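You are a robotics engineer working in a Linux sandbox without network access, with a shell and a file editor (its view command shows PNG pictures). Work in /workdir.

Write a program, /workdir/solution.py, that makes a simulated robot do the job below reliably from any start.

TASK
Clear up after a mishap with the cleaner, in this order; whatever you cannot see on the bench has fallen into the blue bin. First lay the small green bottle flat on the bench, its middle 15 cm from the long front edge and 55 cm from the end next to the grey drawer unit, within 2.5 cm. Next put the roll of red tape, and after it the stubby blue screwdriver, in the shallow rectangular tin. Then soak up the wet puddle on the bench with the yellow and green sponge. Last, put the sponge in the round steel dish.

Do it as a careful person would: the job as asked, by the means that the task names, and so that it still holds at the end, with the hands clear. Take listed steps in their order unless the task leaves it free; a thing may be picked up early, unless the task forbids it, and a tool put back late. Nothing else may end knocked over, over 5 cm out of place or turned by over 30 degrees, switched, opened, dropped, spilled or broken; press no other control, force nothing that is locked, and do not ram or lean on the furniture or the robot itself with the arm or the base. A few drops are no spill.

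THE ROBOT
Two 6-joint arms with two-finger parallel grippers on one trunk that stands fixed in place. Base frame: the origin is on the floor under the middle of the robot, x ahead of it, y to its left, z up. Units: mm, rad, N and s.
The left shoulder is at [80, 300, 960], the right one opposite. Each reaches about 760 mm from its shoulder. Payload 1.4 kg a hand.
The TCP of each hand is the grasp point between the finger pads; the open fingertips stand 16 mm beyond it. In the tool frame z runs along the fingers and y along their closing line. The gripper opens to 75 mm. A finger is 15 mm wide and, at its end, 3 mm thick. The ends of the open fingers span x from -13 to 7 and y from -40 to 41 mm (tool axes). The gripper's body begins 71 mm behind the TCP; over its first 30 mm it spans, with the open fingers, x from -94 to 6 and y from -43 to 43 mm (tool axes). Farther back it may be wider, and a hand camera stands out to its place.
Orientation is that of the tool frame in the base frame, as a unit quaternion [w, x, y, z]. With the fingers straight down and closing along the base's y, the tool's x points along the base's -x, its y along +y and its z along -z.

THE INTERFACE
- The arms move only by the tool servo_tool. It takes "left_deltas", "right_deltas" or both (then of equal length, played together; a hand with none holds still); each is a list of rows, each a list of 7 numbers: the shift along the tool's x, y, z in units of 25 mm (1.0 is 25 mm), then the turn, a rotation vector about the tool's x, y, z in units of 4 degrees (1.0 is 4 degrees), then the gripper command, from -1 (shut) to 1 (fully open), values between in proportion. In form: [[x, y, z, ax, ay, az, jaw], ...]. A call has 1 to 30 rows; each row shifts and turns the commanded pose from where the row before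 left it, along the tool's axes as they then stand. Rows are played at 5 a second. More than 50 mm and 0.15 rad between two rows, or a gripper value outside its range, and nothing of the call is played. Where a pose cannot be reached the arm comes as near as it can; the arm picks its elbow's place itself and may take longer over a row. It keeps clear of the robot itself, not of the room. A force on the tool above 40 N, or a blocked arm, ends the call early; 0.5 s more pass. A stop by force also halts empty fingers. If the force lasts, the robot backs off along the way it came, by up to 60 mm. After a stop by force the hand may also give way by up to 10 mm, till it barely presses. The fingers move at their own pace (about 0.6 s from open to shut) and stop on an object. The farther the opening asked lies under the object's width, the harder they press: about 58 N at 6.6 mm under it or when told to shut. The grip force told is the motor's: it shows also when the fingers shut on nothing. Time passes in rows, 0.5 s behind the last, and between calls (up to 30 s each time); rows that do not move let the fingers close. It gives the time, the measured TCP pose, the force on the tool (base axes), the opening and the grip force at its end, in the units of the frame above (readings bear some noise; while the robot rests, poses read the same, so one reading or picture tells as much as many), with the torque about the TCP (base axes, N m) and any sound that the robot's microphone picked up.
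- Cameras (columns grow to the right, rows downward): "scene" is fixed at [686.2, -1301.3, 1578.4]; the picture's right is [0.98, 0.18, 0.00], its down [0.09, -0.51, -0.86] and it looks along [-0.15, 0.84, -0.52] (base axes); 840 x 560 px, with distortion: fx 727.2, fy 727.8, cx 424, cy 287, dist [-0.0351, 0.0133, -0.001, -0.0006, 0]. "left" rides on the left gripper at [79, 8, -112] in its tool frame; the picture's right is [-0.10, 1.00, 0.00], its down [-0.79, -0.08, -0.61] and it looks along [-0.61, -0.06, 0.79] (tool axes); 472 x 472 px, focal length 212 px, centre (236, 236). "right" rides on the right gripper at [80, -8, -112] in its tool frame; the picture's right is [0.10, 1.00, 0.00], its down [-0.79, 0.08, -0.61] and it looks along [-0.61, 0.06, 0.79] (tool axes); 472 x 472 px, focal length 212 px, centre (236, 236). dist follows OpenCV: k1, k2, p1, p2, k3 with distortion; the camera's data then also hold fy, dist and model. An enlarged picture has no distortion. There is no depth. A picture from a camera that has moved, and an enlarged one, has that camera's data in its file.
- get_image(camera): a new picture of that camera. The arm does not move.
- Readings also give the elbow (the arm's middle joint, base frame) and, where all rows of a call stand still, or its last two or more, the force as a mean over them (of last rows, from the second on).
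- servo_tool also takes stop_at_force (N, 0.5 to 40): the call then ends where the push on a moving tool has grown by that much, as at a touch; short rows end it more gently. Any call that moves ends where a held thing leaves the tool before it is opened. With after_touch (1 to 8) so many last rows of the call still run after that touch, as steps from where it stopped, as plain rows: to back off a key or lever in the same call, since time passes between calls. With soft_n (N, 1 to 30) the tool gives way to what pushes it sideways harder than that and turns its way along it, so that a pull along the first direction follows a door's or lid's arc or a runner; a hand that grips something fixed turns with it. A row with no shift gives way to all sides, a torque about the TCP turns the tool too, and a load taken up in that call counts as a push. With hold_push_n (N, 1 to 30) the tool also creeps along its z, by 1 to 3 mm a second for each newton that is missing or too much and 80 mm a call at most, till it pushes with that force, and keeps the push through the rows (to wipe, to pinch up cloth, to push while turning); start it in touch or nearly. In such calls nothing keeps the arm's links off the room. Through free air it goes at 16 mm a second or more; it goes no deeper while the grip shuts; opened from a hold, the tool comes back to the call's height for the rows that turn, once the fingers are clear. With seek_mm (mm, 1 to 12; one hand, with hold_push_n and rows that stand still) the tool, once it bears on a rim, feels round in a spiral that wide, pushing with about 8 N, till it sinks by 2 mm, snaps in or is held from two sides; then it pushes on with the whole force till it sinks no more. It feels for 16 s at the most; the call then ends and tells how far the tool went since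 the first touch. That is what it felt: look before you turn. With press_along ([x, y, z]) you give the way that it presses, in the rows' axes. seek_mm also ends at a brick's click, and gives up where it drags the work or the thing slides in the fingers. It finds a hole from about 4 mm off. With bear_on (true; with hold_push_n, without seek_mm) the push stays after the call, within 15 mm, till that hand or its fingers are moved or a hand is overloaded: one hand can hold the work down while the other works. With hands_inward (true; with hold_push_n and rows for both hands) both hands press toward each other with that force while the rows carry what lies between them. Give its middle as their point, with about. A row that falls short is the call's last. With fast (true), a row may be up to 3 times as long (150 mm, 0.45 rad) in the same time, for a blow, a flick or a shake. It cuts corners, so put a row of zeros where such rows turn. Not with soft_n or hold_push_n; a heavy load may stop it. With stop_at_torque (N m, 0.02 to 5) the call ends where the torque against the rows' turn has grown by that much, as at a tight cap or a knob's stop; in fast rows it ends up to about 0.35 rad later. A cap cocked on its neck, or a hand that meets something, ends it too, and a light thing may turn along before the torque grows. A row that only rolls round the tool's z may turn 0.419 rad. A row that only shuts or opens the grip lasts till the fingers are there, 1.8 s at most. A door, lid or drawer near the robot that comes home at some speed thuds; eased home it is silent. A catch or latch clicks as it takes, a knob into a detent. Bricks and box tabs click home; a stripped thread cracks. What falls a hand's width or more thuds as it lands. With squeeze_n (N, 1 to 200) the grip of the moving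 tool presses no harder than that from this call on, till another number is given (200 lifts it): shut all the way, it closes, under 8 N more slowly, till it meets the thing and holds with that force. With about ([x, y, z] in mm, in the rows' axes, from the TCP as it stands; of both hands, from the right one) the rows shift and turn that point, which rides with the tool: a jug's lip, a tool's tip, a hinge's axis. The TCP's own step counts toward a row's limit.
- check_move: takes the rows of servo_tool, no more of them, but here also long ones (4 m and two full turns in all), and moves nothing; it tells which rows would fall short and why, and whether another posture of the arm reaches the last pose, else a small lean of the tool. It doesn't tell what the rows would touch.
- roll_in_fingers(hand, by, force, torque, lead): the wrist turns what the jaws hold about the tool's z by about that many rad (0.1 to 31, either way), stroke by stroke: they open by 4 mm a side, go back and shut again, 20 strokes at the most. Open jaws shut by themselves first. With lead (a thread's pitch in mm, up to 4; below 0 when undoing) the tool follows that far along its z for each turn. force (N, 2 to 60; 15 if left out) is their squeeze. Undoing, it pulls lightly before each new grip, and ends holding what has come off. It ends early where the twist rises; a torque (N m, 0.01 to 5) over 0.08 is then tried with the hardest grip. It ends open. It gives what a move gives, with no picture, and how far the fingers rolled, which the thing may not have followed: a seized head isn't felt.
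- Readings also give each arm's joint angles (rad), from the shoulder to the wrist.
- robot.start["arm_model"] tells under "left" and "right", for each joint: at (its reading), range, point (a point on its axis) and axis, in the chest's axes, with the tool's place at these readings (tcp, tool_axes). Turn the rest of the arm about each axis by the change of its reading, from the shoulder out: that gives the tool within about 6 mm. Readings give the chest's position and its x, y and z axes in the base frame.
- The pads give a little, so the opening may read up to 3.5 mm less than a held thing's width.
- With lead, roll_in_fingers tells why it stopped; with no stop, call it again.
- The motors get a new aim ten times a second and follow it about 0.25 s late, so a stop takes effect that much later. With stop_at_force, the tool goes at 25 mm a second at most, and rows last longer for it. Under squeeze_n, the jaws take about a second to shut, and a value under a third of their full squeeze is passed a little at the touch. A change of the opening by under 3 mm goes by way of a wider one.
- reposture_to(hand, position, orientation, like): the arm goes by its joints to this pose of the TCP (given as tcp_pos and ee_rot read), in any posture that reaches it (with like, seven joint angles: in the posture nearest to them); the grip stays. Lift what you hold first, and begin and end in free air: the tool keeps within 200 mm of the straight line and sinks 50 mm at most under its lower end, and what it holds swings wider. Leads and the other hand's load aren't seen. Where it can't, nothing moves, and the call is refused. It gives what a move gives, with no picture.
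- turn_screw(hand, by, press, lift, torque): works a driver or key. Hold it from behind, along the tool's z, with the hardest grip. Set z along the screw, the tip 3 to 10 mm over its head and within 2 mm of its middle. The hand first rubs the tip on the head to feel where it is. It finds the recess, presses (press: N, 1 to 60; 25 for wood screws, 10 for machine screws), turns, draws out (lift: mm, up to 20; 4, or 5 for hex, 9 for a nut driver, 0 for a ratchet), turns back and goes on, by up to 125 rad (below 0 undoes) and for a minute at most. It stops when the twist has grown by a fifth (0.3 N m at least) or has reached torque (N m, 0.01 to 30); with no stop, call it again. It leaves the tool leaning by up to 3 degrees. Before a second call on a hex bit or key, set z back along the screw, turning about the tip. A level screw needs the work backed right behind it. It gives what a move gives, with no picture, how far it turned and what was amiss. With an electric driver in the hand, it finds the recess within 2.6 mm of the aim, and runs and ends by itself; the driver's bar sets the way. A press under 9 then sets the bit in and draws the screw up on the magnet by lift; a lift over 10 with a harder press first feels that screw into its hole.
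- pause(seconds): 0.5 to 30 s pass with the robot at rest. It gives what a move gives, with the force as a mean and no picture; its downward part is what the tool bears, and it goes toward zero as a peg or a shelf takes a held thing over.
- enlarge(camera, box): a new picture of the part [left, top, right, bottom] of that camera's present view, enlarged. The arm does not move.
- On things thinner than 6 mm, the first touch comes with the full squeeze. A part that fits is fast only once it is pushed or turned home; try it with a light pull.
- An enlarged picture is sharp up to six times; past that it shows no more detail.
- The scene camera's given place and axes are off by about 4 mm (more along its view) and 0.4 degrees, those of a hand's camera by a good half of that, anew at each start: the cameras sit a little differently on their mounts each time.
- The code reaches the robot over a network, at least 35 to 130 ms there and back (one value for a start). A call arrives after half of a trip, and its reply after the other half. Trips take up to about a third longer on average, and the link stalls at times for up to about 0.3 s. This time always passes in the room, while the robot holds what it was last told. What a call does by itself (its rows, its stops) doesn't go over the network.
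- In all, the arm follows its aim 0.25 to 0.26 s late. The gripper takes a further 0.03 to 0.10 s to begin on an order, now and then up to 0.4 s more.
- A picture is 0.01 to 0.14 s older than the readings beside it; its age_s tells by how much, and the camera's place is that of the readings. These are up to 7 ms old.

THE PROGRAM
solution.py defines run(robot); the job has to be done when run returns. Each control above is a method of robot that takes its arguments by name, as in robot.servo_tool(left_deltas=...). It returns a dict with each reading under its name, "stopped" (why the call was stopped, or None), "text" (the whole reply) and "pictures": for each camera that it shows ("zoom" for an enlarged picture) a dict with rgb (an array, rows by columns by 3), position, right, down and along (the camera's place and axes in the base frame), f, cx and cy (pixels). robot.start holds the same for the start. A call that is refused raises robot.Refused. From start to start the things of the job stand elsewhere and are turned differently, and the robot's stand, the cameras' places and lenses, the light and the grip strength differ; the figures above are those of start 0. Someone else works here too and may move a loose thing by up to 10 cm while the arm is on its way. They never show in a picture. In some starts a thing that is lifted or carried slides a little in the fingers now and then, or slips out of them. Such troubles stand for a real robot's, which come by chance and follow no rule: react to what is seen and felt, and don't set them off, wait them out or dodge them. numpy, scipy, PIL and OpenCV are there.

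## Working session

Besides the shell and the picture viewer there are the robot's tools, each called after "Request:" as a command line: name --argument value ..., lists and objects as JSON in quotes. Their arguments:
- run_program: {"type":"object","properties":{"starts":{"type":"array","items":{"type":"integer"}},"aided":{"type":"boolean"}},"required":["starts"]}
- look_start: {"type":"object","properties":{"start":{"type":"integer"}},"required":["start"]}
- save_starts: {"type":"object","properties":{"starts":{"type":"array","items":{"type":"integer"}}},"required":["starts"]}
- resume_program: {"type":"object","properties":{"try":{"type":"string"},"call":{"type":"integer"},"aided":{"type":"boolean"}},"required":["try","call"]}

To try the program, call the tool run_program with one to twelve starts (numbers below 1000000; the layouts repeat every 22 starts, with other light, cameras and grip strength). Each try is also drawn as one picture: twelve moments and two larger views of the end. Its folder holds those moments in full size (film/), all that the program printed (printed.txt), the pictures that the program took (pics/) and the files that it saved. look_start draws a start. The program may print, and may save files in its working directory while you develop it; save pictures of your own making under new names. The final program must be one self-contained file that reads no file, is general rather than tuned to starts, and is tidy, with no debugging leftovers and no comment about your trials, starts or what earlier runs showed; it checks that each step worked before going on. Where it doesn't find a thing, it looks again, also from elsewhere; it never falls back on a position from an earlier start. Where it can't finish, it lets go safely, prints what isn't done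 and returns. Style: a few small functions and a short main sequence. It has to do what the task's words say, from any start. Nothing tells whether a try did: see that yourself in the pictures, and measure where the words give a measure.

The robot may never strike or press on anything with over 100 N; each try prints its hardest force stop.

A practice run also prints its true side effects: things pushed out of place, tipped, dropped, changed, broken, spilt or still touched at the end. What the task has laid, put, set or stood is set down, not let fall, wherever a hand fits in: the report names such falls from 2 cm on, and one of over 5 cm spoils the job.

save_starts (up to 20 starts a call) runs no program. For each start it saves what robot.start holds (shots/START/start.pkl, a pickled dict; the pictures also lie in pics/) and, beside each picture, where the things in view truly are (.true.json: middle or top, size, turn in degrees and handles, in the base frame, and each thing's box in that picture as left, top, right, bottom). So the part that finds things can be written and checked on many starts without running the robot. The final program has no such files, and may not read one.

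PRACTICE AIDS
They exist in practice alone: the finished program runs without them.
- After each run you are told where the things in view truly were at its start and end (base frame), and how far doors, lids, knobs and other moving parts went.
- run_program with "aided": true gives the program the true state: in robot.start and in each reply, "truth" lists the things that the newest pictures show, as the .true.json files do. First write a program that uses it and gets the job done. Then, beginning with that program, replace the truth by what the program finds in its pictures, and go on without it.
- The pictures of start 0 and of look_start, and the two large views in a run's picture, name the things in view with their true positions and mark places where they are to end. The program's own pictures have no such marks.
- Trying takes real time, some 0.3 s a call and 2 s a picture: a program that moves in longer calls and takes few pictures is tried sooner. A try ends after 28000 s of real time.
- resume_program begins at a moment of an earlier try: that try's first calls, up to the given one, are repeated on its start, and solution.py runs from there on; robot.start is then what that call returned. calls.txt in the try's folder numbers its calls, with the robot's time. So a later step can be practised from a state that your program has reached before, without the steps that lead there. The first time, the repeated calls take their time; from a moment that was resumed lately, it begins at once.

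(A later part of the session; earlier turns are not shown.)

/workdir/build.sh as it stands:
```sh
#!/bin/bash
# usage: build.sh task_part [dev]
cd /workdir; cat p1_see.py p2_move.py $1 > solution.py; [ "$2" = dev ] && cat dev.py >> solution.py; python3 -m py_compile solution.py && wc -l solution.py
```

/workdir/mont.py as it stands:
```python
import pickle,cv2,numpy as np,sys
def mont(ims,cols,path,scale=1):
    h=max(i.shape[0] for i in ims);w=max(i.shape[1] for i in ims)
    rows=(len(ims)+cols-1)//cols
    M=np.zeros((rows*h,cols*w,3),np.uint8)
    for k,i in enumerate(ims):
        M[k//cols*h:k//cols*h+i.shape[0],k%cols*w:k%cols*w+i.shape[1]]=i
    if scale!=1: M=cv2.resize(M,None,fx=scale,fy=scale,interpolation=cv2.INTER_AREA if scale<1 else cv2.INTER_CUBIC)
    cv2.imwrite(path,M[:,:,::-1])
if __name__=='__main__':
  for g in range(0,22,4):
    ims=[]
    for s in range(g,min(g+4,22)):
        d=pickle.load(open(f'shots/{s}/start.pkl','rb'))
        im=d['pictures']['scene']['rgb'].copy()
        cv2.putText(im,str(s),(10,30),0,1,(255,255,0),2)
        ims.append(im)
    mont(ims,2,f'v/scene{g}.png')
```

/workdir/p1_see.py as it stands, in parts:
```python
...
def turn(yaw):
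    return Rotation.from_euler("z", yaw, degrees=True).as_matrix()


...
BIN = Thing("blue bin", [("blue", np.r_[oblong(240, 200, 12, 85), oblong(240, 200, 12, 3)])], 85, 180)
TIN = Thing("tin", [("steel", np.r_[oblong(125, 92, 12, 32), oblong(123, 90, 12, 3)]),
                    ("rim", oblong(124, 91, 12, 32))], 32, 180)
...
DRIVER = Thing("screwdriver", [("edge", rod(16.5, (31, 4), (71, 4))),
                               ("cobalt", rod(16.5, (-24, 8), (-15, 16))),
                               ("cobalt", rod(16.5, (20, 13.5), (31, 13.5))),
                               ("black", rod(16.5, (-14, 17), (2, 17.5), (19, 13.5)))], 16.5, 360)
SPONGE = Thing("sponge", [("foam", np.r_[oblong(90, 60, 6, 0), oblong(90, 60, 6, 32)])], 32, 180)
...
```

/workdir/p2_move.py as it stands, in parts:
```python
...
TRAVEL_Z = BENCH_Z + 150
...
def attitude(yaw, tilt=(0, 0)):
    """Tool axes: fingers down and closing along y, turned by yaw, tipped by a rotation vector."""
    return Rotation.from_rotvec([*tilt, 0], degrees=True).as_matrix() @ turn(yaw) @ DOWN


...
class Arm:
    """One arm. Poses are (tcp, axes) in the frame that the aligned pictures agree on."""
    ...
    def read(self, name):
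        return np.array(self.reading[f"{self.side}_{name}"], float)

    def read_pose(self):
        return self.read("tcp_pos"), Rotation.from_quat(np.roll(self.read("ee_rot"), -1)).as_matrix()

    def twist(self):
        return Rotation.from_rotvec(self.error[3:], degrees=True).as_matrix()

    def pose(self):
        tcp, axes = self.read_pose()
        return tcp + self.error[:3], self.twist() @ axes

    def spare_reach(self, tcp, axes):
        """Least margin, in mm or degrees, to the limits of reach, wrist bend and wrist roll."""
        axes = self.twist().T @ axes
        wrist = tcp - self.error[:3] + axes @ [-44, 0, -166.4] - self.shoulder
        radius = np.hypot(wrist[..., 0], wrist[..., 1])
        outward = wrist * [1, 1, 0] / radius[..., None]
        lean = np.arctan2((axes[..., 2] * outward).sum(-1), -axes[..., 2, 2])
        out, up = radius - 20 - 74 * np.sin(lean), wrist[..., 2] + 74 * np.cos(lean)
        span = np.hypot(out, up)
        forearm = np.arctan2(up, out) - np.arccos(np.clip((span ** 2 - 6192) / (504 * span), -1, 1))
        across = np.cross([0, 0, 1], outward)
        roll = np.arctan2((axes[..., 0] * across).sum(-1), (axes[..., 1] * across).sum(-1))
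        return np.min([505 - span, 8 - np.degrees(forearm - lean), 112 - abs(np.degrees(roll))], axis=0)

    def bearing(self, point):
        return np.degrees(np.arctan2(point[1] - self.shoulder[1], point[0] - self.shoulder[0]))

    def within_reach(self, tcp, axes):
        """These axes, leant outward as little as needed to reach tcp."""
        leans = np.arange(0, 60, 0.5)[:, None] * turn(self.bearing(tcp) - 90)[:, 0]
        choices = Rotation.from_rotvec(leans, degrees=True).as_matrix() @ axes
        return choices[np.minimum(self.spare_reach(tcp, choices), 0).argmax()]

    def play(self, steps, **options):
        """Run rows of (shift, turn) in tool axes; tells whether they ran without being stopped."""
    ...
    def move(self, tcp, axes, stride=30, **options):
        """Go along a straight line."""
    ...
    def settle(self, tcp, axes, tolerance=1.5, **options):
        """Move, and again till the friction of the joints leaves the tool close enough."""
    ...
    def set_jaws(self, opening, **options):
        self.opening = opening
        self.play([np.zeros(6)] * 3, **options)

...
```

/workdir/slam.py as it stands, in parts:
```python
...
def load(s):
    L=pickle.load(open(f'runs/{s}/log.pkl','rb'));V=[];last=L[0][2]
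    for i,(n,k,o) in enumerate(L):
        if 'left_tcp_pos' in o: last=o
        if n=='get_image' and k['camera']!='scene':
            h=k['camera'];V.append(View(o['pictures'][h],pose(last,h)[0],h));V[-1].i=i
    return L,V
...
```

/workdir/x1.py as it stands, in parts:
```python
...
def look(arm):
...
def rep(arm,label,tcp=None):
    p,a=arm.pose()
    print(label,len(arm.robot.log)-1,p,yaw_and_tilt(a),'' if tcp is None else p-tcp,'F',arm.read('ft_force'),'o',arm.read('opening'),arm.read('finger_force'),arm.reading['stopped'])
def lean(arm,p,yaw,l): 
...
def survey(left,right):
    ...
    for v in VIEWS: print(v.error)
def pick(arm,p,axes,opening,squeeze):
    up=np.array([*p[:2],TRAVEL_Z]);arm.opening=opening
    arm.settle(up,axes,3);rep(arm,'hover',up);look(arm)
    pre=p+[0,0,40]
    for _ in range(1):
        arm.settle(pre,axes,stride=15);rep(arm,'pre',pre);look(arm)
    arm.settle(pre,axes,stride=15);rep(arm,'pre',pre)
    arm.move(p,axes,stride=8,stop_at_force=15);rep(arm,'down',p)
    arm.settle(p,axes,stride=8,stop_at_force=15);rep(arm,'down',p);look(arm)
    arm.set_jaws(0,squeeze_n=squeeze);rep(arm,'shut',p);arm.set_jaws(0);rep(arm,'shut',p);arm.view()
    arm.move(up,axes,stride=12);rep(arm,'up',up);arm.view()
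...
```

View /workdir/v/show.png

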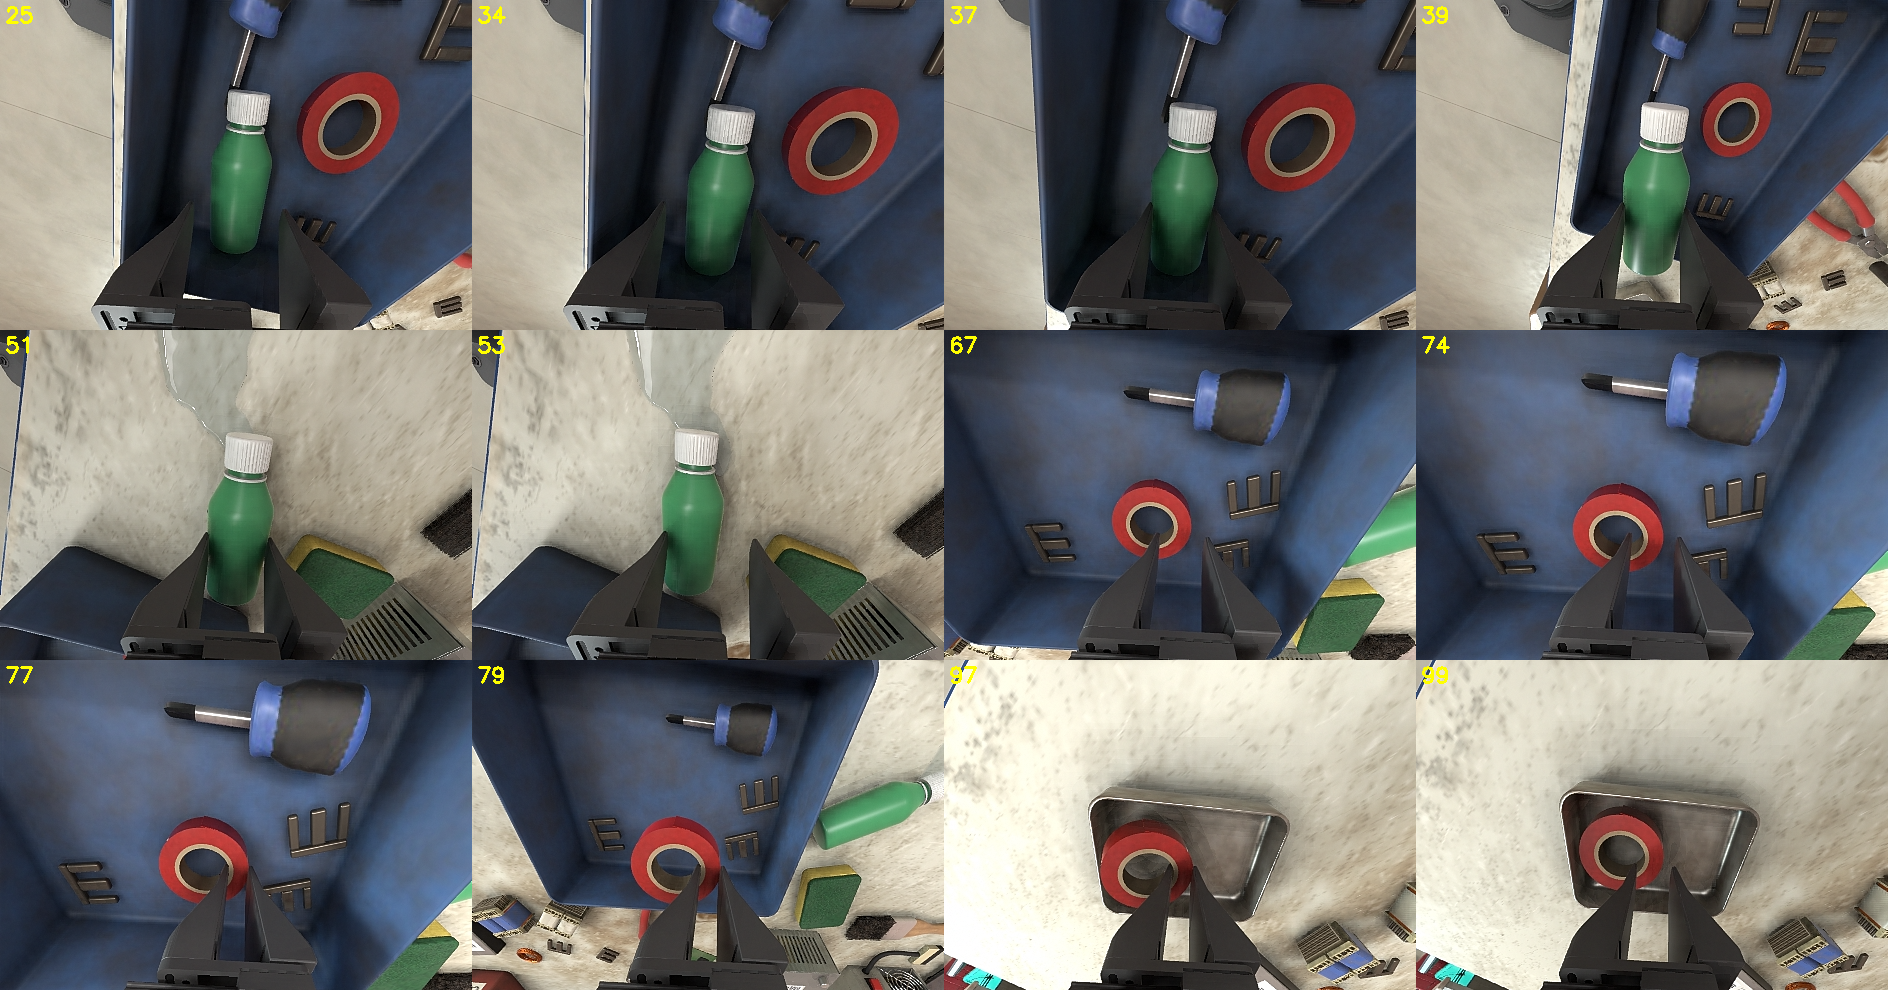

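```bash
cd /workdir && python3 - <<'E'
import pickle,numpy as np
from scipy.spatial.transform import Rotation
np.set_printoptions(precision=2,suppress=True,linewidth=170)
L=pickle.load(open('/workdir/runs/005_start19/log.pkl','rb'))
for i in list(range(13,36))+list(range(56,77))+list(range(80,117)):
    n,k,o=L[i]
    if n=='servo_tool':
        r=np.array(k['right_deltas']);print(i,len(r),(r.sum(0)[:3]*25).round(0),o['right_tcp_pos'],o['right_ft_force'],o['right_wrist_torque'],np.degrees(o['right_joint angles'])[[0,1,3,4,5,6]].round(1),(o['stopped'] or '')[25:50])
E
```

```text
Traceback (most recent call last):
  File "<stdin>", line 8, in <module>
KeyError: 'right_deltas'
```

```bash
cd /workdir && python3 - <<'E'
import pickle,numpy as np
from scipy.spatial.transform import Rotation
np.set_printoptions(precision=2,suppress=True,linewidth=170)
L=pickle.load(open('/workdir/runs/005_start19/log.pkl','rb'))
for i in list(range(16,36))+list(range(59,77))+list(range(83,97)):
    n,k,o=L[i]
    if n=='servo_tool':
        r=np.array(k['right_deltas']);print(i,len(r),(r.sum(0)[:3]*25).round(0),o['right_tcp_pos'],o['right_ft_force'],o['right_wrist_torque'],np.degrees(o['right_joint angles'])[[0,1,3,4,5,6]].round(1),(o['stopped'] or '')[25:50])
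E
```

```text
16 16 [ 15. -11.  21.] [439.9, -232.8, 901.7] [3.3, -0.3, -0.1] [0.06, -0.03, 0.07] [ 4.4 29.  85.6 66.5 92.  80.9] 
17 1 [-2. -6. -6.] [436.0, -236.7, 907.5] [4.2, 0.9, -0.3] [0.08, -0.04, 0.0] [ 4.2 27.4 86.7 66.8 92.7 81.3] 
19 6 [-1.  0. 81.] [435.5, -241.8, 836.5] [-1.5, 0.7, 2.6] [0.02, 0.06, -0.05] [ 3.5 31.5 97.1 51.7 92.8 80.7] 
20 1 [ 4.  2. 10.] [430.7, -241.4, 821.3] [-5.1, -0.5, -0.3] [0.03, 0.06, -0.04] [ 3.7 34.1 96.9 51.6 93.  80.1] 
21 1 [ 2.  7. -6.] [439.2, -238.0, 825.6] [-3.5, 0.0, -1.2] [0.03, 0.0, 0.02] [ 4.1 34.1 95.7 51.2 92.9 80.1] 
22 1 [ 1. -2. -1.] [439.6, -237.7, 825.8] [0.4, -0.2, 0.3] [0.01, -0.03, 0.07] [ 4.1 34.1 95.7 51.2 92.9 80.5] 
23 1 [ 1. -3. -1.] [436.5, -237.7, 825.0] [7.3, -0.9, -2.3] [0.04, -0.05, 0.05] [ 4.1 33.8 96.4 51.2 92.9 80.5] 
24 1 [-0.  0. -2.] [436.3, -237.7, 825.2] [3.1, -0.7, -1.1] [-0.01, -0.02, 0.02] [ 4.1 33.8 96.3 51.3 92.9 80.5] 
26 1 [ 1.  1. -2.] [435.1, -237.3, 825.5] [1.1, -0.1, -2.1] [0.02, -0.03, 0.02] [ 4.2 33.8 96.3 51.5 92.9 80.6] 
27 1 [ 1.  2. -1.] [434.7, -236.4, 825.6] [-1.2, -0.5, -1.8] [-0.03, -0.08, -0.06] [ 4.3 33.8 96.3 51.6 92.7 80.5] 
28 1 [-0.  2. -1.] [436.7, -235.6, 827.5] [-1.0, 0.0, -1.5] [-0.08, 0.02, -0.03] [ 4.2 33.7 96.  51.6 92.3 80.4] 
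29 6 [-1. -0. 41.] [443.2, -235.9, 809.2] [0.4, 1.0, 8.3] [-0.41, 0.19, -0.1] [ 4.1 35.3 98.  46.2 92.3 80.3] 
30 3 [ 1. -7. 22.] [442.7, -235.4, 807.5] [0.8, 0.8, 18.3] [-1.05, 0.64, -0.12] [ 4.2 35.4 98.2 45.8 92.5 80.3] 
31 3 [ 1. -6. 21.] [442.2, -235.2, 804.6] [-2.4, 2.6, 26.4] [-1.68, 0.66, -0.16] [ 4.6 36.1 97.7 46.3 93.3 80.5] 
32 3 [ 1. -6. 18.] [438.6, -235.7, 799.0] [-1.2, 3.3, 33.7] [-2.12, 0.97, -0.18] [ 4.6 36.7 98.1 46.2 93.2 80.5] 
33 2 [ 0. -2. 12.] [430.9, -235.9, 805.2] [-1.7, 0.4, 4.1] [-0.31, 0.13, -0.08] [ 4.7 36.1 97.6 49.1 93.5 80.7] and): the force on the to
35 3 [0. 0. 0.] [438.8, -234.6, 803.9] [-1.2, 1.2, 2.3] [-0.17, 0.02, -0.02] [ 4.7 36.2 97.7 47.  93.3 80.7] 
59 1 [-1.  1.  4.] [491.9, -139.9, 912.5] [-2.3, -0.1, 1.5] [0.01, 0.06, 0.02] [19.2 54.5 39.5 81.6 91.8 19.8] 
60 1 [1. 0. 3.] [492.4, -140.7, 909.1] [4.5, 2.1, 1.5] [0.01, 0.09, -0.01] [19.2 55.  39.5 81.6 92.1 19.8] 
62 6 [ 7. -4. 88.] [488.1, -146.2, 820.9] [2.4, 1.2, 0.3] [-0.01, 0.05, -0.01] [18.8 61.1 48.7 71.5 92.4 19.1] 
63 1 [-2.  3.  0.] [489.6, -145.0, 818.4] [-10.4, -3.8, 0.7] [0.01, -0.01, 0.02] [18.9 61.6 48.3 71.2 92.4 19.1] 
64 1 [-0.  2. -2.] [489.8, -143.7, 818.6] [-1.7, -1.4, 0.3] [-0.01, 0.0, 0.02] [19.  61.6 48.3 71.1 92.3 19.5] 
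65 1 [ 0.  0. -2.] [489.5, -143.5, 818.5] [-4.8, -2.0, -0.4] [0.0, -0.01, 0.04] [19.  61.6 48.3 71.2 92.3 19.6] 
66 1 [-0.  0. -2.] [489.4, -143.1, 820.0] [0.6, 0.2, -2.2] [0.0, -0.06, 0.07] [19.1 61.6 48.  71.5 92.3 19.6] 
68 1 [-0. -0. -1.] [490.6, -143.3, 819.4] [3.7, 1.3, -0.2] [-0.05, -0.03, 0.05] [19.  61.5 48.2 71.1 92.3 19.7] 
69 1 [ 1.  0. -1.] [489.7, -143.5, 818.9] [11.7, 3.9, -0.2] [-0.05, 0.02, 0.05] [19.  61.5 48.5 71.1 92.3 19.7] 
70 1 [ 0.  0. -2.] [489.2, -143.3, 818.7] [4.8, 1.3, -0.5] [-0.03, -0.04, 0.06] [19.  61.5 48.5 71.1 92.3 19.7] 
71 1 [-0.  0. -2.] [489.0, -142.6, 820.2] [7.4, 2.7, -1.2] [0.02, -0.03, 0.06] [19.1 61.3 48.5 71.2 92.4 19.7] 
72 5 [-1. -1. 39.] [493.1, -142.9, 796.4] [1.9, 0.8, 2.6] [-0.06, -0.01, 0.0] [18.9 61.5 53.4 64.5 92.3 19.8] 
73 3 [ 4. -0. 16.] [492.7, -141.1, 796.8] [-5.0, -2.0, 1.2] [0.0, -0.02, 0.04] [19.1 61.8 52.7 65.2 92.4 19.8] and): the force on the to
75 3 [0. 0. 0.] [493.4, -141.9, 796.7] [4.2, 1.7, 1.3] [-0.03, 0.02, -0.02] [19.  61.6 53.1 64.7 92.3 19.7] 
76 3 [0. 0. 0.] [493.4, -141.9, 796.7] [4.1, 1.4, 1.4] [-0.03, 0.07, 0.05] [19.  61.6 53.1 64.7 92.3 19.7] 
84 7 [ 5. -3. 91.] [482.1, -511.9, 821.7] [-7.6, 3.9, 2.3] [0.03, 0.06, -0.02] [-27.   64.7  41.3  73.1  93.1  15.5] 
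85 1 [1. 4. 7.] [483.2, -510.1, 819.4] [-4.7, 1.5, 3.6] [-0.03, 0.03, -0.01] [-26.7  65.4  40.5  73.4  93.2  15.7] 
86 1 [0. 2. 5.] [484.4, -508.8, 816.3] [-11.1, 4.1, 5.0] [-0.07, 0.17, 0.07] [-26.4  67.3  37.7  75.1  93.5  15.7] 
87 1 [0. 0. 2.] [484.1, -510.9, 813.6] [-1.8, 0.8, 5.1] [-0.17, 0.14, 0.07] [-26.6  67.4  37.9  74.7  93.8  16.4] 
88 1 [ 1.  2. -1.] [484.7, -509.3, 812.6] [5.9, -3.8, 5.2] [-0.24, 0.16, 0.05] [-26.4  67.4  38.3  74.3  93.7  16.4] 
89 1 [ 1.  1. -2.] [484.2, -509.9, 812.2] [10.4, -5.6, 6.4] [-0.22, 0.23, 0.01] [-26.5  66.8  39.4  73.6  93.6  16.1] 
91 1 [ 2.  2. -2.] [484.4, -508.2, 812.3] [-1.9, 0.4, 2.4] [-0.22, 0.04, 0.0] [-26.3  66.8  39.5  73.7  93.4  15.7] 
92 1 [ 1.  0. -2.] [482.7, -505.3, 809.7] [3.0, -1.5, 0.3] [-0.1, -0.01, -0.02] [-26.4  68.2  37.5  75.4  92.6  15.8] 
93 1 [-2. -1. -5.] [480.5, -503.5, 803.7] [7.6, -4.2, -1.0] [0.03, 0.04, 0.01] [-26.3  67.8  39.8  74.1  92.7  15.8] 
94 1 [ -5.  -1. -11.] [484.4, -506.0, 812.5] [11.7, -5.2, -1.9] [0.07, -0.01, -0.04] [-26.2  67.8  37.6  75.2  93.2  16.1] 
95 1 [-0. -1. -2.] [484.3, -507.8, 814.8] [14.1, -6.0, -1.2] [0.04, 0.06, -0.03] [-26.5  67.6  37.4  75.4  93.1  16.1] 
96 13 [ 1. -0. 50.] [483.0, -506.4, 808.4] [2.9, -1.1, -1.2] [0.0, -0.02, 0.0] [-26.4  67.5  39.2  74.   93.2  16.1] and): the force on the to
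```

```bash
cd /workdir
python3 - <<'E'
s=open('/workdir/p2_move.py').read()
old=s[s.index('    def spare_reach'):s.index('    def bearing')]
new='''    def spare_reach(self, tcp, axes):
        """Margins, in mm or degrees, to the limits of the arm's stretch and of the wrist's roll."""
        axes = self.twist().T @ axes
        wrist = tcp - self.error[:3] + axes @ [-44, 0, -166.4] - self.shoulder
        radius = np.hypot(wrist[..., 0], wrist[..., 1])
        outward = wrist * [1, 1, 0] / radius[..., None]
        lean = np.arctan2((axes[..., 2] * outward).sum(-1), -axes[..., 2, 2])
        out, up = radius - 20 - 74 * np.sin(lean), wrist[..., 2] + 74 * np.cos(lean)
        span = np.hypot(out, up)
        forearm = np.arctan2(up, out) - np.arccos(np.clip((span ** 2 - 6192) / (504 * span), -1, 1))
        across = np.cross([0, 0, 1], outward)
        roll = np.arctan2((axes[..., 0] * across).sum(-1), (axes[..., 1] * across).sum(-1))
        return np.minimum(505 - span, 8 - np.degrees(forearm - lean)), 116 - abs(np.degrees(roll))

'''
s=s.replace(old,new).replace("np.minimum(self.spare_reach(tcp, choices), 0)","np.minimum(self.spare_reach(tcp, choices)[0], 0)")
open('/workdir/p2_move.py','w').write(s)
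x=open('/workdir/x1.py').read()
x=x[:x.index('def pick')]
x=x.replace("'o',arm.read('opening')","'T',arm.read('wrist_torque')*10,'o',arm.read('opening')")
x+='''
def zoom(arm):
    c=arm.robot.start['pictures']['scene'];p,a=arm.read_pose()
    q=np.array([c['right'],c['down'],c['along']])@(p+a@[-20,0,-60]-c['position']);u=q[:2]/q[2]*c['f']+[c['cx'],c['cy']]
    arm.robot.enlarge(camera='scene',box=[int(u[0]-80),int(u[1]-80),int(u[0]+80),int(u[1]+80)])
def push(arm,n,rows=8):
    a=arm.pose()[1]
    arm.play([np.zeros(6)]*rows,hold_push_n=n,press_along=[float(v) for v in -a[2]]);rep(arm,'push')
def run(robot):
    left,right=Arm(robot,'left'),Arm(robot,'right');T=robot.truth
    for y in (0,-80,100):
        right.move(np.array([420,-330,1000.]),attitude(y));zoom(right)
    right.move(np.array([420,-330,1000.]),attitude(0))
    survey(left,right)
    p=left.shoulder+turn(20)@[400,0,30];left.move(p,lean(left,p,20,12))
    B=T[BIN][0]*[1,1,0]
    p=right.shoulder+turn(10)@[400,0,-20];right.move(p,lean(right,p,0,12));look(right)
    p=T[DRIVER][0]+[0,2,5];ax=attitude(-90);arm=right;arm.opening=48
    up=np.array([*p[:2],TRAVEL_Z]);arm.settle(up,ax,3);look(arm)
    for h in (60,45,35,25,15,8,0):
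        arm.settle(p+[0,0,h],ax,3,stride=8);rep(arm,'down',p+[0,0,h]);look(arm);print(T[BIN],T[DRIVER])
        if arm.read('ft_force')[2]>12: break
    arm.set_jaws(0,squeeze_n=30);rep(arm,'shut',p)
    arm.move(up,ax,stride=12);rep(arm,'up',up);look(arm);print(T[BIN],T[DRIVER])
    c,yaw=T[TIN];p=c+[0,0,10];ax=attitude(yaw)
    up=np.array([*p[:2],TRAVEL_Z]);arm.settle(up,ax,3);look(arm)
    arm.settle(p+[0,0,25],ax,2,stride=12);rep(arm,'pre',p);look(arm);print(T[DRIVER])
    for _ in range(3): push(arm,2,5);look(arm);print(T[DRIVER])
    arm.set_jaws(46);rep(arm,'open');arm.move(up,ax,stride=10);look(arm);print(T[DRIVER],T[TIN])
    arm=left;c,yaw=T[SPONGE];yaw=(yaw-arm.bearing(c)+90)%180-90+arm.bearing(c)
    p=c+[0,0,14];up=np.array([*p[:2],TRAVEL_Z]);ax=arm.within_reach(p,attitude(yaw))
    arm.settle(up,ax,3);look(arm);arm.settle(p+[0,0,40],ax,2,stride=12);look(arm);arm.settle(p,ax,2,stride=8);rep(arm,'down',p);look(arm);print(T[SPONGE])
    arm.set_jaws(0,squeeze_n=15);rep(arm,'shut',p);look(arm);print(T[SPONGE]);arm.set_jaws(0,squeeze_n=40);rep(arm,'shut',p);look(arm);print(T[SPONGE])
    arm.move(up,ax,stride=12);look(arm);print(T[SPONGE])
    p=B+[-69,302,p[2]];up=np.array([*p[:2],TRAVEL_Z]);arm.settle(up,ax,3);look(arm)
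    arm.settle(p+[0,0,15],ax,2,stride=12);look(arm);push(arm,6);push(arm,6);look(arm);print(T[SPONGE])
    arm.move(up,ax,stride=12);look(arm)
    arm.settle(p+[0,0,15],ax,2,stride=12);push(arm,6)
    a=arm.pose()[1]
    st=[np.r_[np.array(d)@a,0,0,0] for d in [(0,8,0)]*4+[(0,-8,0)]*8+[(0,8,0)]*4+[(8,0,0)]*3+[(-8,0,0)]*6+[(8,0,0)]*3]
    arm.play(st,hold_push_n=6,press_along=[float(v) for v in -a[2]]);rep(arm,'wiped');look(arm);print(T[SPONGE])
    arm.move(up,ax,stride=12);look(arm)
'''
open('/workdir/x2.py','w').write(x)
E
./build.sh x2.py dev
```

```text
486 solution.py
```

Request:
run_program --starts '[1]' --aided true

```text
start 1: the program ran to its end; ended at 173 s after 127 calls; force stops 0; side effects: sponge is still touched; picture: runs/006_start1/film.png
truly, at the start (base frame, mm): cleaner bottle middle [484.0, -229.0, 786.0], turned -166.0 degrees; insulating tape middle [541.0, -168.0, 773.0], turned -90.0 degrees; cleaner tin middle [510.0, -471.0, 776.0], turned 146.0 degrees; stubby screwdriver middle [460.0, -140.0, 780.0], turned -90.0 degrees; sponge middle [619.0, 39.0, 776.0]; screw dish middle [478.0, 295.0, 781.0], turned 92.0 degrees; bottle cap middle [471.0, -179.0, 786.0], turned -166.0 degrees; steel bin middle [520.0, -180.0, 802.0], turned -90.0 degrees; core offcut middle [575.0, -261.0, 767.0], turned 8.0 degrees; core offcut middle [514.0, -90.0, 767.0], turned 109.0 degrees; choke core middle [706.0, -347.0, 778.0], turned -125.0 degrees; copper coil middle [702.0, -360.0, 778.0], turned -125.0 degrees; dust brush middle [700.0, 230.0, 768.0], turned -86.0 degrees; copper coil middle [716.0, -339.0, 778.0], turned -125.0 degrees; steel yoke middle [731.0, -365.0, 778.0], turned -125.0 degrees; copper coil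 middle [715.0, -429.0, 778.0], turned -70.0 degrees
truly, at the end (base frame, mm): cleaner bottle middle [468.0, -232.0, 786.0], turned -165.0 degrees; wide bench top top [600.0, -120.0, 760.0], turned -90.0 degrees; insulating tape middle [523.0, -170.0, 773.0], turned -89.0 degrees; cleaner tin middle [510.0, -473.0, 776.0], turned 148.0 degrees; stubby screwdriver middle [514.0, -346.0, 769.0], turned 125.0 degrees; sponge middle [444.0, 134.0, 885.0]; screw dish middle [478.0, 295.0, 781.0], turned 92.0 degrees; core offcut middle [558.0, -263.0, 767.0], turned 10.0 degrees; copper coil middle [702.0, -360.0, 778.0], turned -125.0 degrees; choke core middle [706.0, -347.0, 778.0], turned -125.0 degrees; steel bin middle [501.0, -182.0, 802.0], turned -89.0 degrees; choke core middle [715.0, -442.0, 778.0], turned -70.0 degrees; copper coil middle [715.0, -429.0, 778.0], turned -70.0 degrees; bottle cap middle [454.0, -182.0, 786.0], turned -165.0 degrees; copper coil middle [716.0, -339.0, 778.0], turned -125.0 degrees; copper coil middle [723.0, -452.0, 778.0], turned -70.0 degrees
truly, parts that move: scrap scale tare button slides from 0 (shut) to 2 (open) mm: -0 at the start, -0 to -0 on the way, -0 at the end

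  look right [ 504.2 -405.5  865.5] err [ 2.4 -0.7 -6.1  2.1  4.8  1.2] [50, 50, 50, 50]
(array([ 500.3, -393.8,  861. ]), 98.0)
open 77 [ 504.2 -405.4  865.4] [110.    2.4  -0.3]  F [-1.7 -0.6  1.1] T [0.5 0.2 0.5] o 45.4 0.1 None
  look right [ 504.4 -405.5  865.5] err [ 2.6 -0.8 -6.   2.1  4.8  1.3] [50, 50, 50, 50]
(array([ 527.8, -365.7,  769. ]), 125.0) (array([ 510., -473.,  776.]), 148.0)
  look left [616.7  38.8 908.4] err [-0.   9.5 -6.9  3.8  2.2 -1.9] [19]
  look left [620.   38.5 837.9] err [-1.3  9.4 -6.5  3.7  2.5 -1.9] [50, 12]
down 99 [610.4  37.8 788. ] [ -3.7 -13.6 -25.6] [-8.6 -1.2 -2. ] F [-9.1  5.7 -0.3] T [ 0.8 -0.6 -0.5] o 74.9 0.2 None
  look left [611.8  40.7 788. ] err [ 0.1 12.3 -6.5  3.8  2.5 -1.5] [39, 31]
(array([619.,  57., 793.]), np.float64(176.92254460057563))
shut 101 [606.   35.5 785.8] [ -3.2 -13.9 -24.5] [-13.   -3.5  -4.2] F [-5.3  2.5  1. ] T [-0.2 -0.8 -0.1] o 25.3 8.8 None
  look left [605.3  34.8 785.7] err [-0.6 11.6 -6.6  3.6  2.5 -1.7] [50, 50, 42]
(array([613.,  36., 795.]), np.float64(174.47245984834385))
shut 103 [605.2  35.  785.6] [ -3.5 -14.2 -24.3] [-13.8  -4.   -4.4] F [-2.9  0.9 -0.3] T [0.1 0.2 0.6] o 15.0 27.4 None
  look left [605.2  35.  785.7] err [-0.6 11.6 -6.5  3.6  2.5 -1.6] [50, 50, 46, 48]
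(array([613.,  36., 794.]), np.float64(174.41275603579567))
  look left [610.1  39.5 893.1] err [-0.6  7.  -8.   3.9  2.6 -2. ] [50, 50, 29, 41]
(array([616.,  40., 901.]), np.float64(174.97592474146043))
  look left [453.5 121.9 914. ] err [ 1.1  7.4 -6.1  3.2  2.1 -1.9] [50, 16, 14, 50]
  look left [451.5 121.1 803.8] err [ 1.2  6.9 -6.2  3.1  2.2 -2.1] [50]
push 116 [453.  119.7 781.9] [ -3.4 -13.1 -27.7]  F [-2.6  0.8  4.6] T [0.5 1.1 0.2] o 13.6 32.8 None
push 117 [454.3 119.5 778.9] [ -3.4 -13.2 -28.1]  F [-3.7  0.5 10.4] T [1.8 2.4 1. ] o 13.7 32.7 None
  look left [454.7 120.2 779.9] err [ 1.6  7.6 -5.2  3.2  2.1 -2. ] [50, 28]
(array([460., 121., 791.]), np.float64(175.6489220484261))
  look left [441.1 130.3 886.4] err [ 0.1  6.7 -6.2  3.1  2.2 -2.1] [50, 50, 50, 50]
push 123 [453.7 119.9 782.8] [ -3.5 -13.2 -28.2]  F [-0.4  0.7  2.9] T [0.4 0.8 0.1] o 13.6 32.4 None
wiped 124 [461.3 105.4 778.9] [ -3.4 -16.2 -30.1]  F [-7.6  2.5 12.5] T [1.2 1.9 0.7] o 13.6 32.1 None
  look left [462.9 104.7 779.9] err [ 1.7  6.  -5.2  3.   2.  -2.1] [50, 50, 50, 29]
(array([468., 106., 792.]), np.float64(174.97592474146043))
  look left [435.7 133.8 875.4] err [-0.1  6.8 -5.1  3.   2.3 -2.2] [50, 50, 50, 50]
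```

```bash
cd /workdir && cut -c1-170 runs/006_start1/printed.txt | sed -n 13,62p | sed 's/array//g'; python3 - <<'E'
import pickle,cv2,numpy as np
from mont import mont
from tools import proj
from solution import *
L=pickle.load(open('runs/006_start1/log.pkl','rb'));ims=[]
for i,(n,k,o) in enumerate(L):
    if n=='enlarge':
        c=o['pictures']['zoom'];ims.append(c['rgb'].copy());print(c['rgb'].shape,c['position'],c['along'],c['f'])
mont(ims,3,'v/z.png',640/ims[0].shape[1])
E
```

```text
  look right [ 462.6 -245.6  929. ] err [-1.  -4.5 -1.7 -0.3  4.9  1.2] [50, 50, 50, 46]
  look right [ 460.2 -116.5  904.5] err [ 0.2 -8.1 -5.3 -1.5  4.4  1.1] [13, 14, 13, 27]
down 29 [ 461.8 -112.2  844.6] [-90.2   0.3  -0.3] [ 1.8  1.8 -0.4] F [-2.2 -0.7  1.3] T [-0.7 -0.1 -0.7] o 48.0 0.0 None
  look right [ 461.9 -111.6  845.1] err [ 0.3 -7.5 -4.8 -1.4  4.2  1.1] [50]
(([ 520., -180.,  802.]), -90.0) (([ 460., -116.,  780.]), -90.0)
down 31 [ 460.1 -112.7  830.5] [-89.8   0.1   0.2] [0.1 1.3 0.5] F [0.3 0.2 1.8] T [ 0.2  0.9 -0.1] o 48.0 0.1 None
  look right [ 459.5 -112.2  830.9] err [-0.3 -7.  -4.4 -1.3  4.2  1.2] [50, 50]
(([ 520., -180.,  802.]), -90.0) (([ 460., -116.,  780.]), -90.0)
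down 33 [ 461.  -113.2  821.1] [-89.6   0.2   0. ] [1.  0.8 1.1] F [0.1 0.4 1.3] T [ 0.1  0.4 -0.1] o 48.0 0.2 None
  look right [ 461.  -112.1  820.9] err [-0.3 -5.9 -4.6 -1.1  4.3  1.3] [50, 47, 48]
(([ 520., -180.,  802.]), -90.0) (([ 460., -116.,  780.]), -90.0)
down 40 [ 455.  -117.4  807.8] [-90.2  -0.7   1.3] [-5.  -3.4 -2.2] F [-1.1  0.3  0.5] T [-0.1 -0.5 -0.4] o 48.2 0.1 None
  look right [ 454.9 -117.8  807.5] err [-0.4 -6.3 -4.9 -1.   4.4  1.3] [22, 25, 23, 22]
(([ 511., -181.,  802.]), -89.0) (([ 449.6, -118. ,  780. ]), -89.0)
down 43 [ 459.9 -113.8  800.4] [-90.1   0.1   0.3] [-0.1  0.2  0.4] F [ 0.4 -0.3  2. ] T [-0.2  0.9  0.1] o 48.2 0.2 None
  look right [ 460.1 -114.7  800.4] err [-0.2 -7.2 -4.9 -1.2  4.3  1.3] [40, 27, 28, 24]
(([ 511., -181.,  802.]), -89.0) (([ 450.3, -118. ,  780. ]), -93.0)
down 46 [ 461.7 -113.   795.2] [-89.8   0.2  -0.5] [1.7 1.  2.2] F [-3.  -1.5  3.9] T [-0.2  1.7  0.6] o 48.2 0.1 None
  look right [ 462.4 -113.3  795.8] err [ 0.5 -7.5 -4.3 -1.   4.4  1.2] [50, 43, 25, 30]
(([ 511., -181.,  802.]), -89.0) (([ 453.3, -118.2,  780. ]), -98.0)
down 51 [ 462.6 -113.1  784.6] [-89.9   0.1  -0.7] [ 2.6  0.9 -0.4] F [6.5 1.9 3.6] T [-3.3  4.6  1.8] o 47.8 0.0 None
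  look right [ 464.  -113.8  783.8] err [ 1.9 -8.2 -5.1 -1.   4.2  1.1] [38, 31, 31, 20]
(([ 509., -181.,  802.]), -89.0) (([ 457.6, -119.9,  780. ]), -106.0)
shut 53 [ 458.1 -116.   781.2] [-90.   -0.3   0.4] [-1.9 -2.  -3.8] F [ 1.9 -0.2  2.4] T [-1.   0.1  0.5] o 38.2 27.0 None
up 54 [ 444.4 -121.   892.5] [-90.   -1.6   3.8] [-15.6  -7.  -17.5] F [-0.4 -0.4 -3.5] T [ 0.5 -0.7  0.6] o 38.2 26.1 None
  look right [ 442.3 -120.2  892.7] err [-0.2 -7.4 -4.9 -1.   4.   1.1] [50, 44, 44, 32]
(([ 501., -183.,  802.]), -89.0) (([ 440.2, -125.8,  892. ]), -105.0)
  look right [ 496.  -405.5  902.2] err [ 2.7 -0.2 -6.1  2.1  4.8  1.4] [50, 50, 50]
pre 69 [ 498.8 -404.1  901.5] [110.2   2.5   0.8] [-11.2  66.9 115.5] F [ 6.  -0.7  0.2] T [-0.2  0.5 -0.9] o 37.6 27.5 None
  look right [ 498.1 -405.3  901.5] err [ 2.  -1.4 -6.1  2.1  4.8  1.1] [50, 50, 50, 50]
(([ 495.5, -393.9,  898. ]), 96.0)
push 71 [ 501.3 -405.6  893.1] [109.9   2.4  -0.1]  F [ 0.3 -0.1  0.5] T [ 0.5  0.  -0.1] o 37.6 27.6 None
  look right [ 501.7 -405.6  893.6] err [ 2.4 -1.4 -5.6  2.1  4.8  1.2] [50, 50, 50, 50]
(([ 497.5, -393.9,  889. ]), 96.0)
push 73 [ 502.8 -405.9  879.5] [110.    2.2  -0.4]  F [-0.6 -0.1  0.5] T [ 0.1 -0.2 -0.3] o 36.7 26.9 None
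  look right [ 502.9 -405.6  879. ] err [ 2.5 -1.1 -6.1  2.1  4.8  1.2] [50, 50, 50, 50]
(([ 498.3, -393.8,  875. ]), 98.0)
push 75 [ 504.3 -405.9  865.5] [110.    2.3  -0.4]  F [-0.6 -0.8  0.3] T [0.2 0.1 0.2] o 36.7 26.7 None
  look right [ 504.2 -405.5  865.5] err [ 2.4 -0.7 -6.1  2.1  4.8  1.2] [50, 50, 50, 50]
(([ 500.3, -393.8,  861. ]), 98.0)
open 77 [ 504.2 -405.4  865.4] [110.    2.4  -0.3]  F [-1.7 -0.6  1.1] T [0.5 0.2 0.5] o 45.4 0.1 None
  look right [ 504.4 -405.5  865.5] err [ 2.6 -0.8 -6.   2.1  4.8  1.3] [50, 50, 50, 50]
(([ 527.8, -365.7,  769. ]), 125.0) (([ 510., -473.,  776.]), 148.0)
  look left [616.7  38.8 908.4] err [-0.   9.5 -6.9  3.8  2.2 -1.9] [19]
  look left [620.   38.5 837.9] err [-1.3  9.4 -6.5  3.7  2.5 -1.9] [50, 12]
down 99 [610.4  37.8 788. ] [ -3.7 -13.6 -25.6] [-8.6 -1.2 -2. ] F [-9.1  5.7 -0.3] T [ 0.8 -0.6 -0.5] o 74.9 0.2 None
  look left [611.8  40.7 788. ] err [ 0.1 12.3 -6.5  3.8  2.5 -1.5] [39, 31]
(([619.,  57., 793.]), np.float64(176.92254460057563))
shut 101 [606.   35.5 785.8] [ -3.2 -13.9 -24.5] [-13.   -3.5  -4.2] F [-5.3  2.5  1. ] T [-0.2 -0.8 -0.1] o 25.3 8.8 None
  look left [605.3  34.8 785.7] err [-0.6 11.6 -6.6  3.6  2.5 -1.7] [50, 50, 42]
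(564, 840, 3) [ 947.6  717.8 1304.3] [-0.6 -0.7 -0.3] 2147.5
(564, 840, 3) [ 947.6  717.8 1304.3] [-0.6 -0.7 -0.3] 2146.3
(564, 840, 3) [ 947.6  717.8 1304.3] [-0.6 -0.7 -0.3] 2147.5
```

View /workdir/v/z.png

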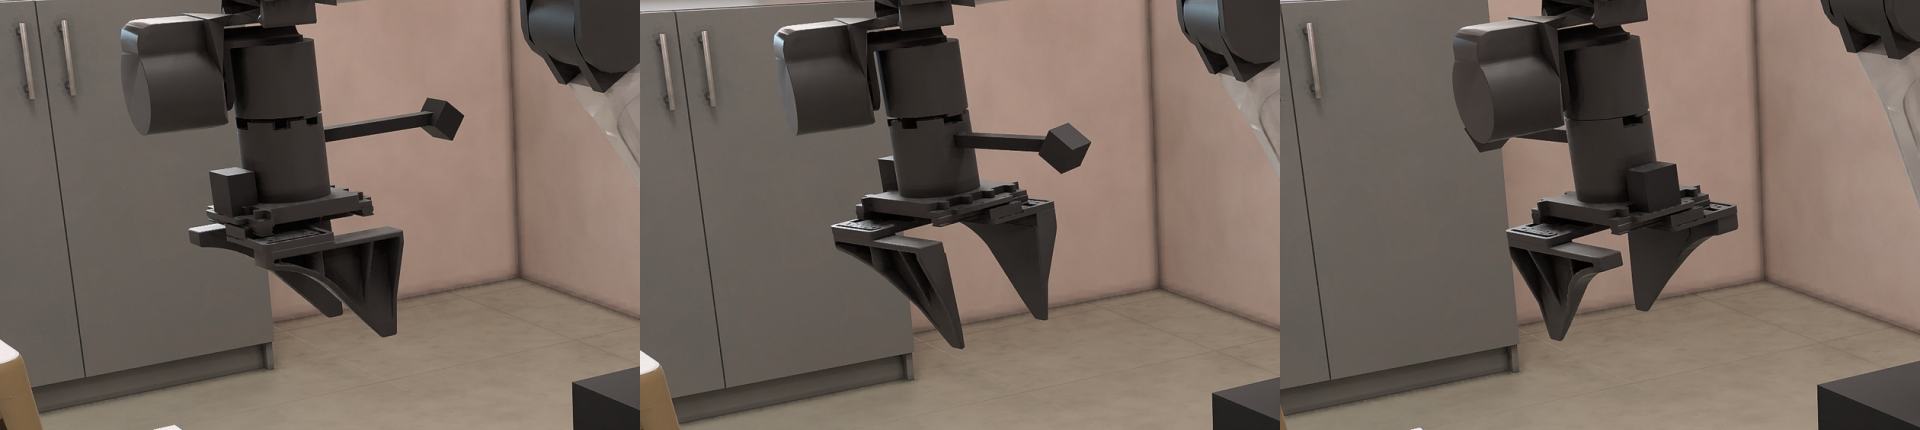

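```bash
cd /workdir && export OMP_NUM_THREADS=1 OPENBLAS_NUM_THREADS=1 && cat > jl.py <<'E'
import pickle,sys,numpy as np
from scipy.spatial.transform import Rotation as Rot
np.set_printoptions(precision=2,suppress=True,linewidth=190)
def fk(M,q,chest):
    R=np.eye(3);t=np.zeros(3);J=[];ax=[];pt=[]
    for j,a in zip(M['joints'],q):
        u=R@np.array(j['axis']);p=R@np.array(j['point'])+t;ax.append(u);pt.append(p)
        S=Rot.from_rotvec(u*(a-j['at'])).as_matrix();R=S@R;t=S@(t-p)+p
    tcp=R@np.array(M['tcp'])+t;A=R@np.array(M['tool_axes']).T
    J=np.array([np.r_[np.cross(u,tcp-p),u] for u,p in zip(ax,pt)]).T
    return tcp+chest,A,J
def ik(M,q,p,A,chest):
    q=np.array(q,float);k=[0,1,3,4,5,6]
    for _ in range(20):
        t,B,J=fk(M,q,chest);e=np.r_[p-t,Rot.from_matrix(A@B.T).as_rotvec()]
        q[k]+=np.linalg.solve(J[:,k],e).clip(-.2,.2)
    return q
def pose(r,h): return np.array(r[h+'_tcp_pos'],float),Rot.from_quat(np.roll(r[h+'_ee_rot'],-1)).as_matrix()
def table(run,h):
    L=pickle.load(open(f'runs/{run}/log.pkl','rb'));S=L[0][2];M=S['arm_model'][h];chest=np.array(S['chest position'])
    p,A=pose(S,h);out=[];qp=np.array(S[h+'_joint angles'])
    for i,(n,k,o) in enumerate(L):
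        if n!='servo_tool' or h+'_deltas' not in k: continue
        for r in k[h+'_deltas']:
            p=p+A@np.array(r[:3])*25;A=A@Rot.from_rotvec(np.array(r[3:6])*4,degrees=True).as_matrix()
        q=np.array(o[h+'_joint angles']);qm=ik(M,q,*pose(o,h),chest);qc=ik(M,q,p,A,chest)
        out.append((i,qm,qc,qm-qp,o,k,qm-q));qp=qm
        if o['stopped'] or 'hold_push_n' in k: break
    return out
if __name__=='__main__':
    L=pickle.load(open(f'runs/{sys.argv[1]}/log.pkl','rb'));print(L[0][2]['arm_model'][sys.argv[2]])
    k=[0,1,3,4,5,6]
    for i,qm,qc,dq,o,_,e in table(sys.argv[1],sys.argv[2]): print(i,'cmd-meas',np.degrees(qc-qm)[k],'moved',np.degrees(dq)[k].round(1),'fkerr',abs(np.degrees(e)).max().round(2))
E
python3 jl.py 006_start1 right | cut -c1-1500
```

```text
{'at': [-0.00576, 0.46635, 0.0, 1.62734, 1.03917, 1.56364, -0.00611], 'range': [[-2.58309, 3.01942], [-1.53589, 2.05949], [0.0, 0.0], [0.03491, 3.05433], [-1.53589, 1.53589], [0.03491, 3.10669], [-2.05949, 2.05949]], 'point': [[60.0, -300.0, -40.9], [80.0, -300.1, 0.0], [80.0, -300.1, 0.0], [198.7, -300.8, 235.8], [440.9, -302.2, 165.4], [481.1, -302.5, 91.8], [441.9, -302.0, 56.1]], 'axis': [[0.0, 0.0, 1.0], [0.0058, 1.0, 0.0], [0.0, 0.0, 0.0], [0.0058, 1.0, 0.0], [0.0058, 1.0, 0.0], [-0.9999, 0.0058, -0.0086], [0.0086, 0.0071, -0.9999]], 'slides': [False, False, False, False, False, False, False], 'tcp': [399.0, -301.1, -75.3], 'tool_axes': [[-1.0, -0.0003, -0.0087], [-0.0004, 1.0, 0.0071], [0.0086, 0.0071, -0.9999]]}Traceback (most recent call last):
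  File "/workdir/jl.py", line 33, in <module>
    for i,qm,qc,dq,o,_,e in table(sys.argv[1],sys.argv[2]): print(i,'cmd-meas',np.degrees(qc-qm)[k],'moved',np.degrees(dq)[k].round(1),'fkerr',abs(np.degrees(e)).max().round(2))
                            ~~~~~^^^^^^^^^^^^^^^^^^^^^^^^^
  File "/workdir/jl.py", line 26, in table
    q=np.array(o[h+'_joint angles']);qm=ik(M,q,*pose(o,h),chest);qc=ik(M,q,p,A,chest)
                                        ~~^^^^^^^^^^^^^^^^^^^^^^
  File "/workdir/jl.py", line 15, in ik
    t,B,J=fk(M,q,chest);e=np.r_[p-t,Rot.from_matrix(A@B.T).as_rotvec()]
          ~~^^^^^^^^^^^
  File "/workdir/jl.py", line 6, in fk
    for j,a in zip(M['joints'],q):
                   ~^^^^^^^^^^
KeyError: 'joints'
```

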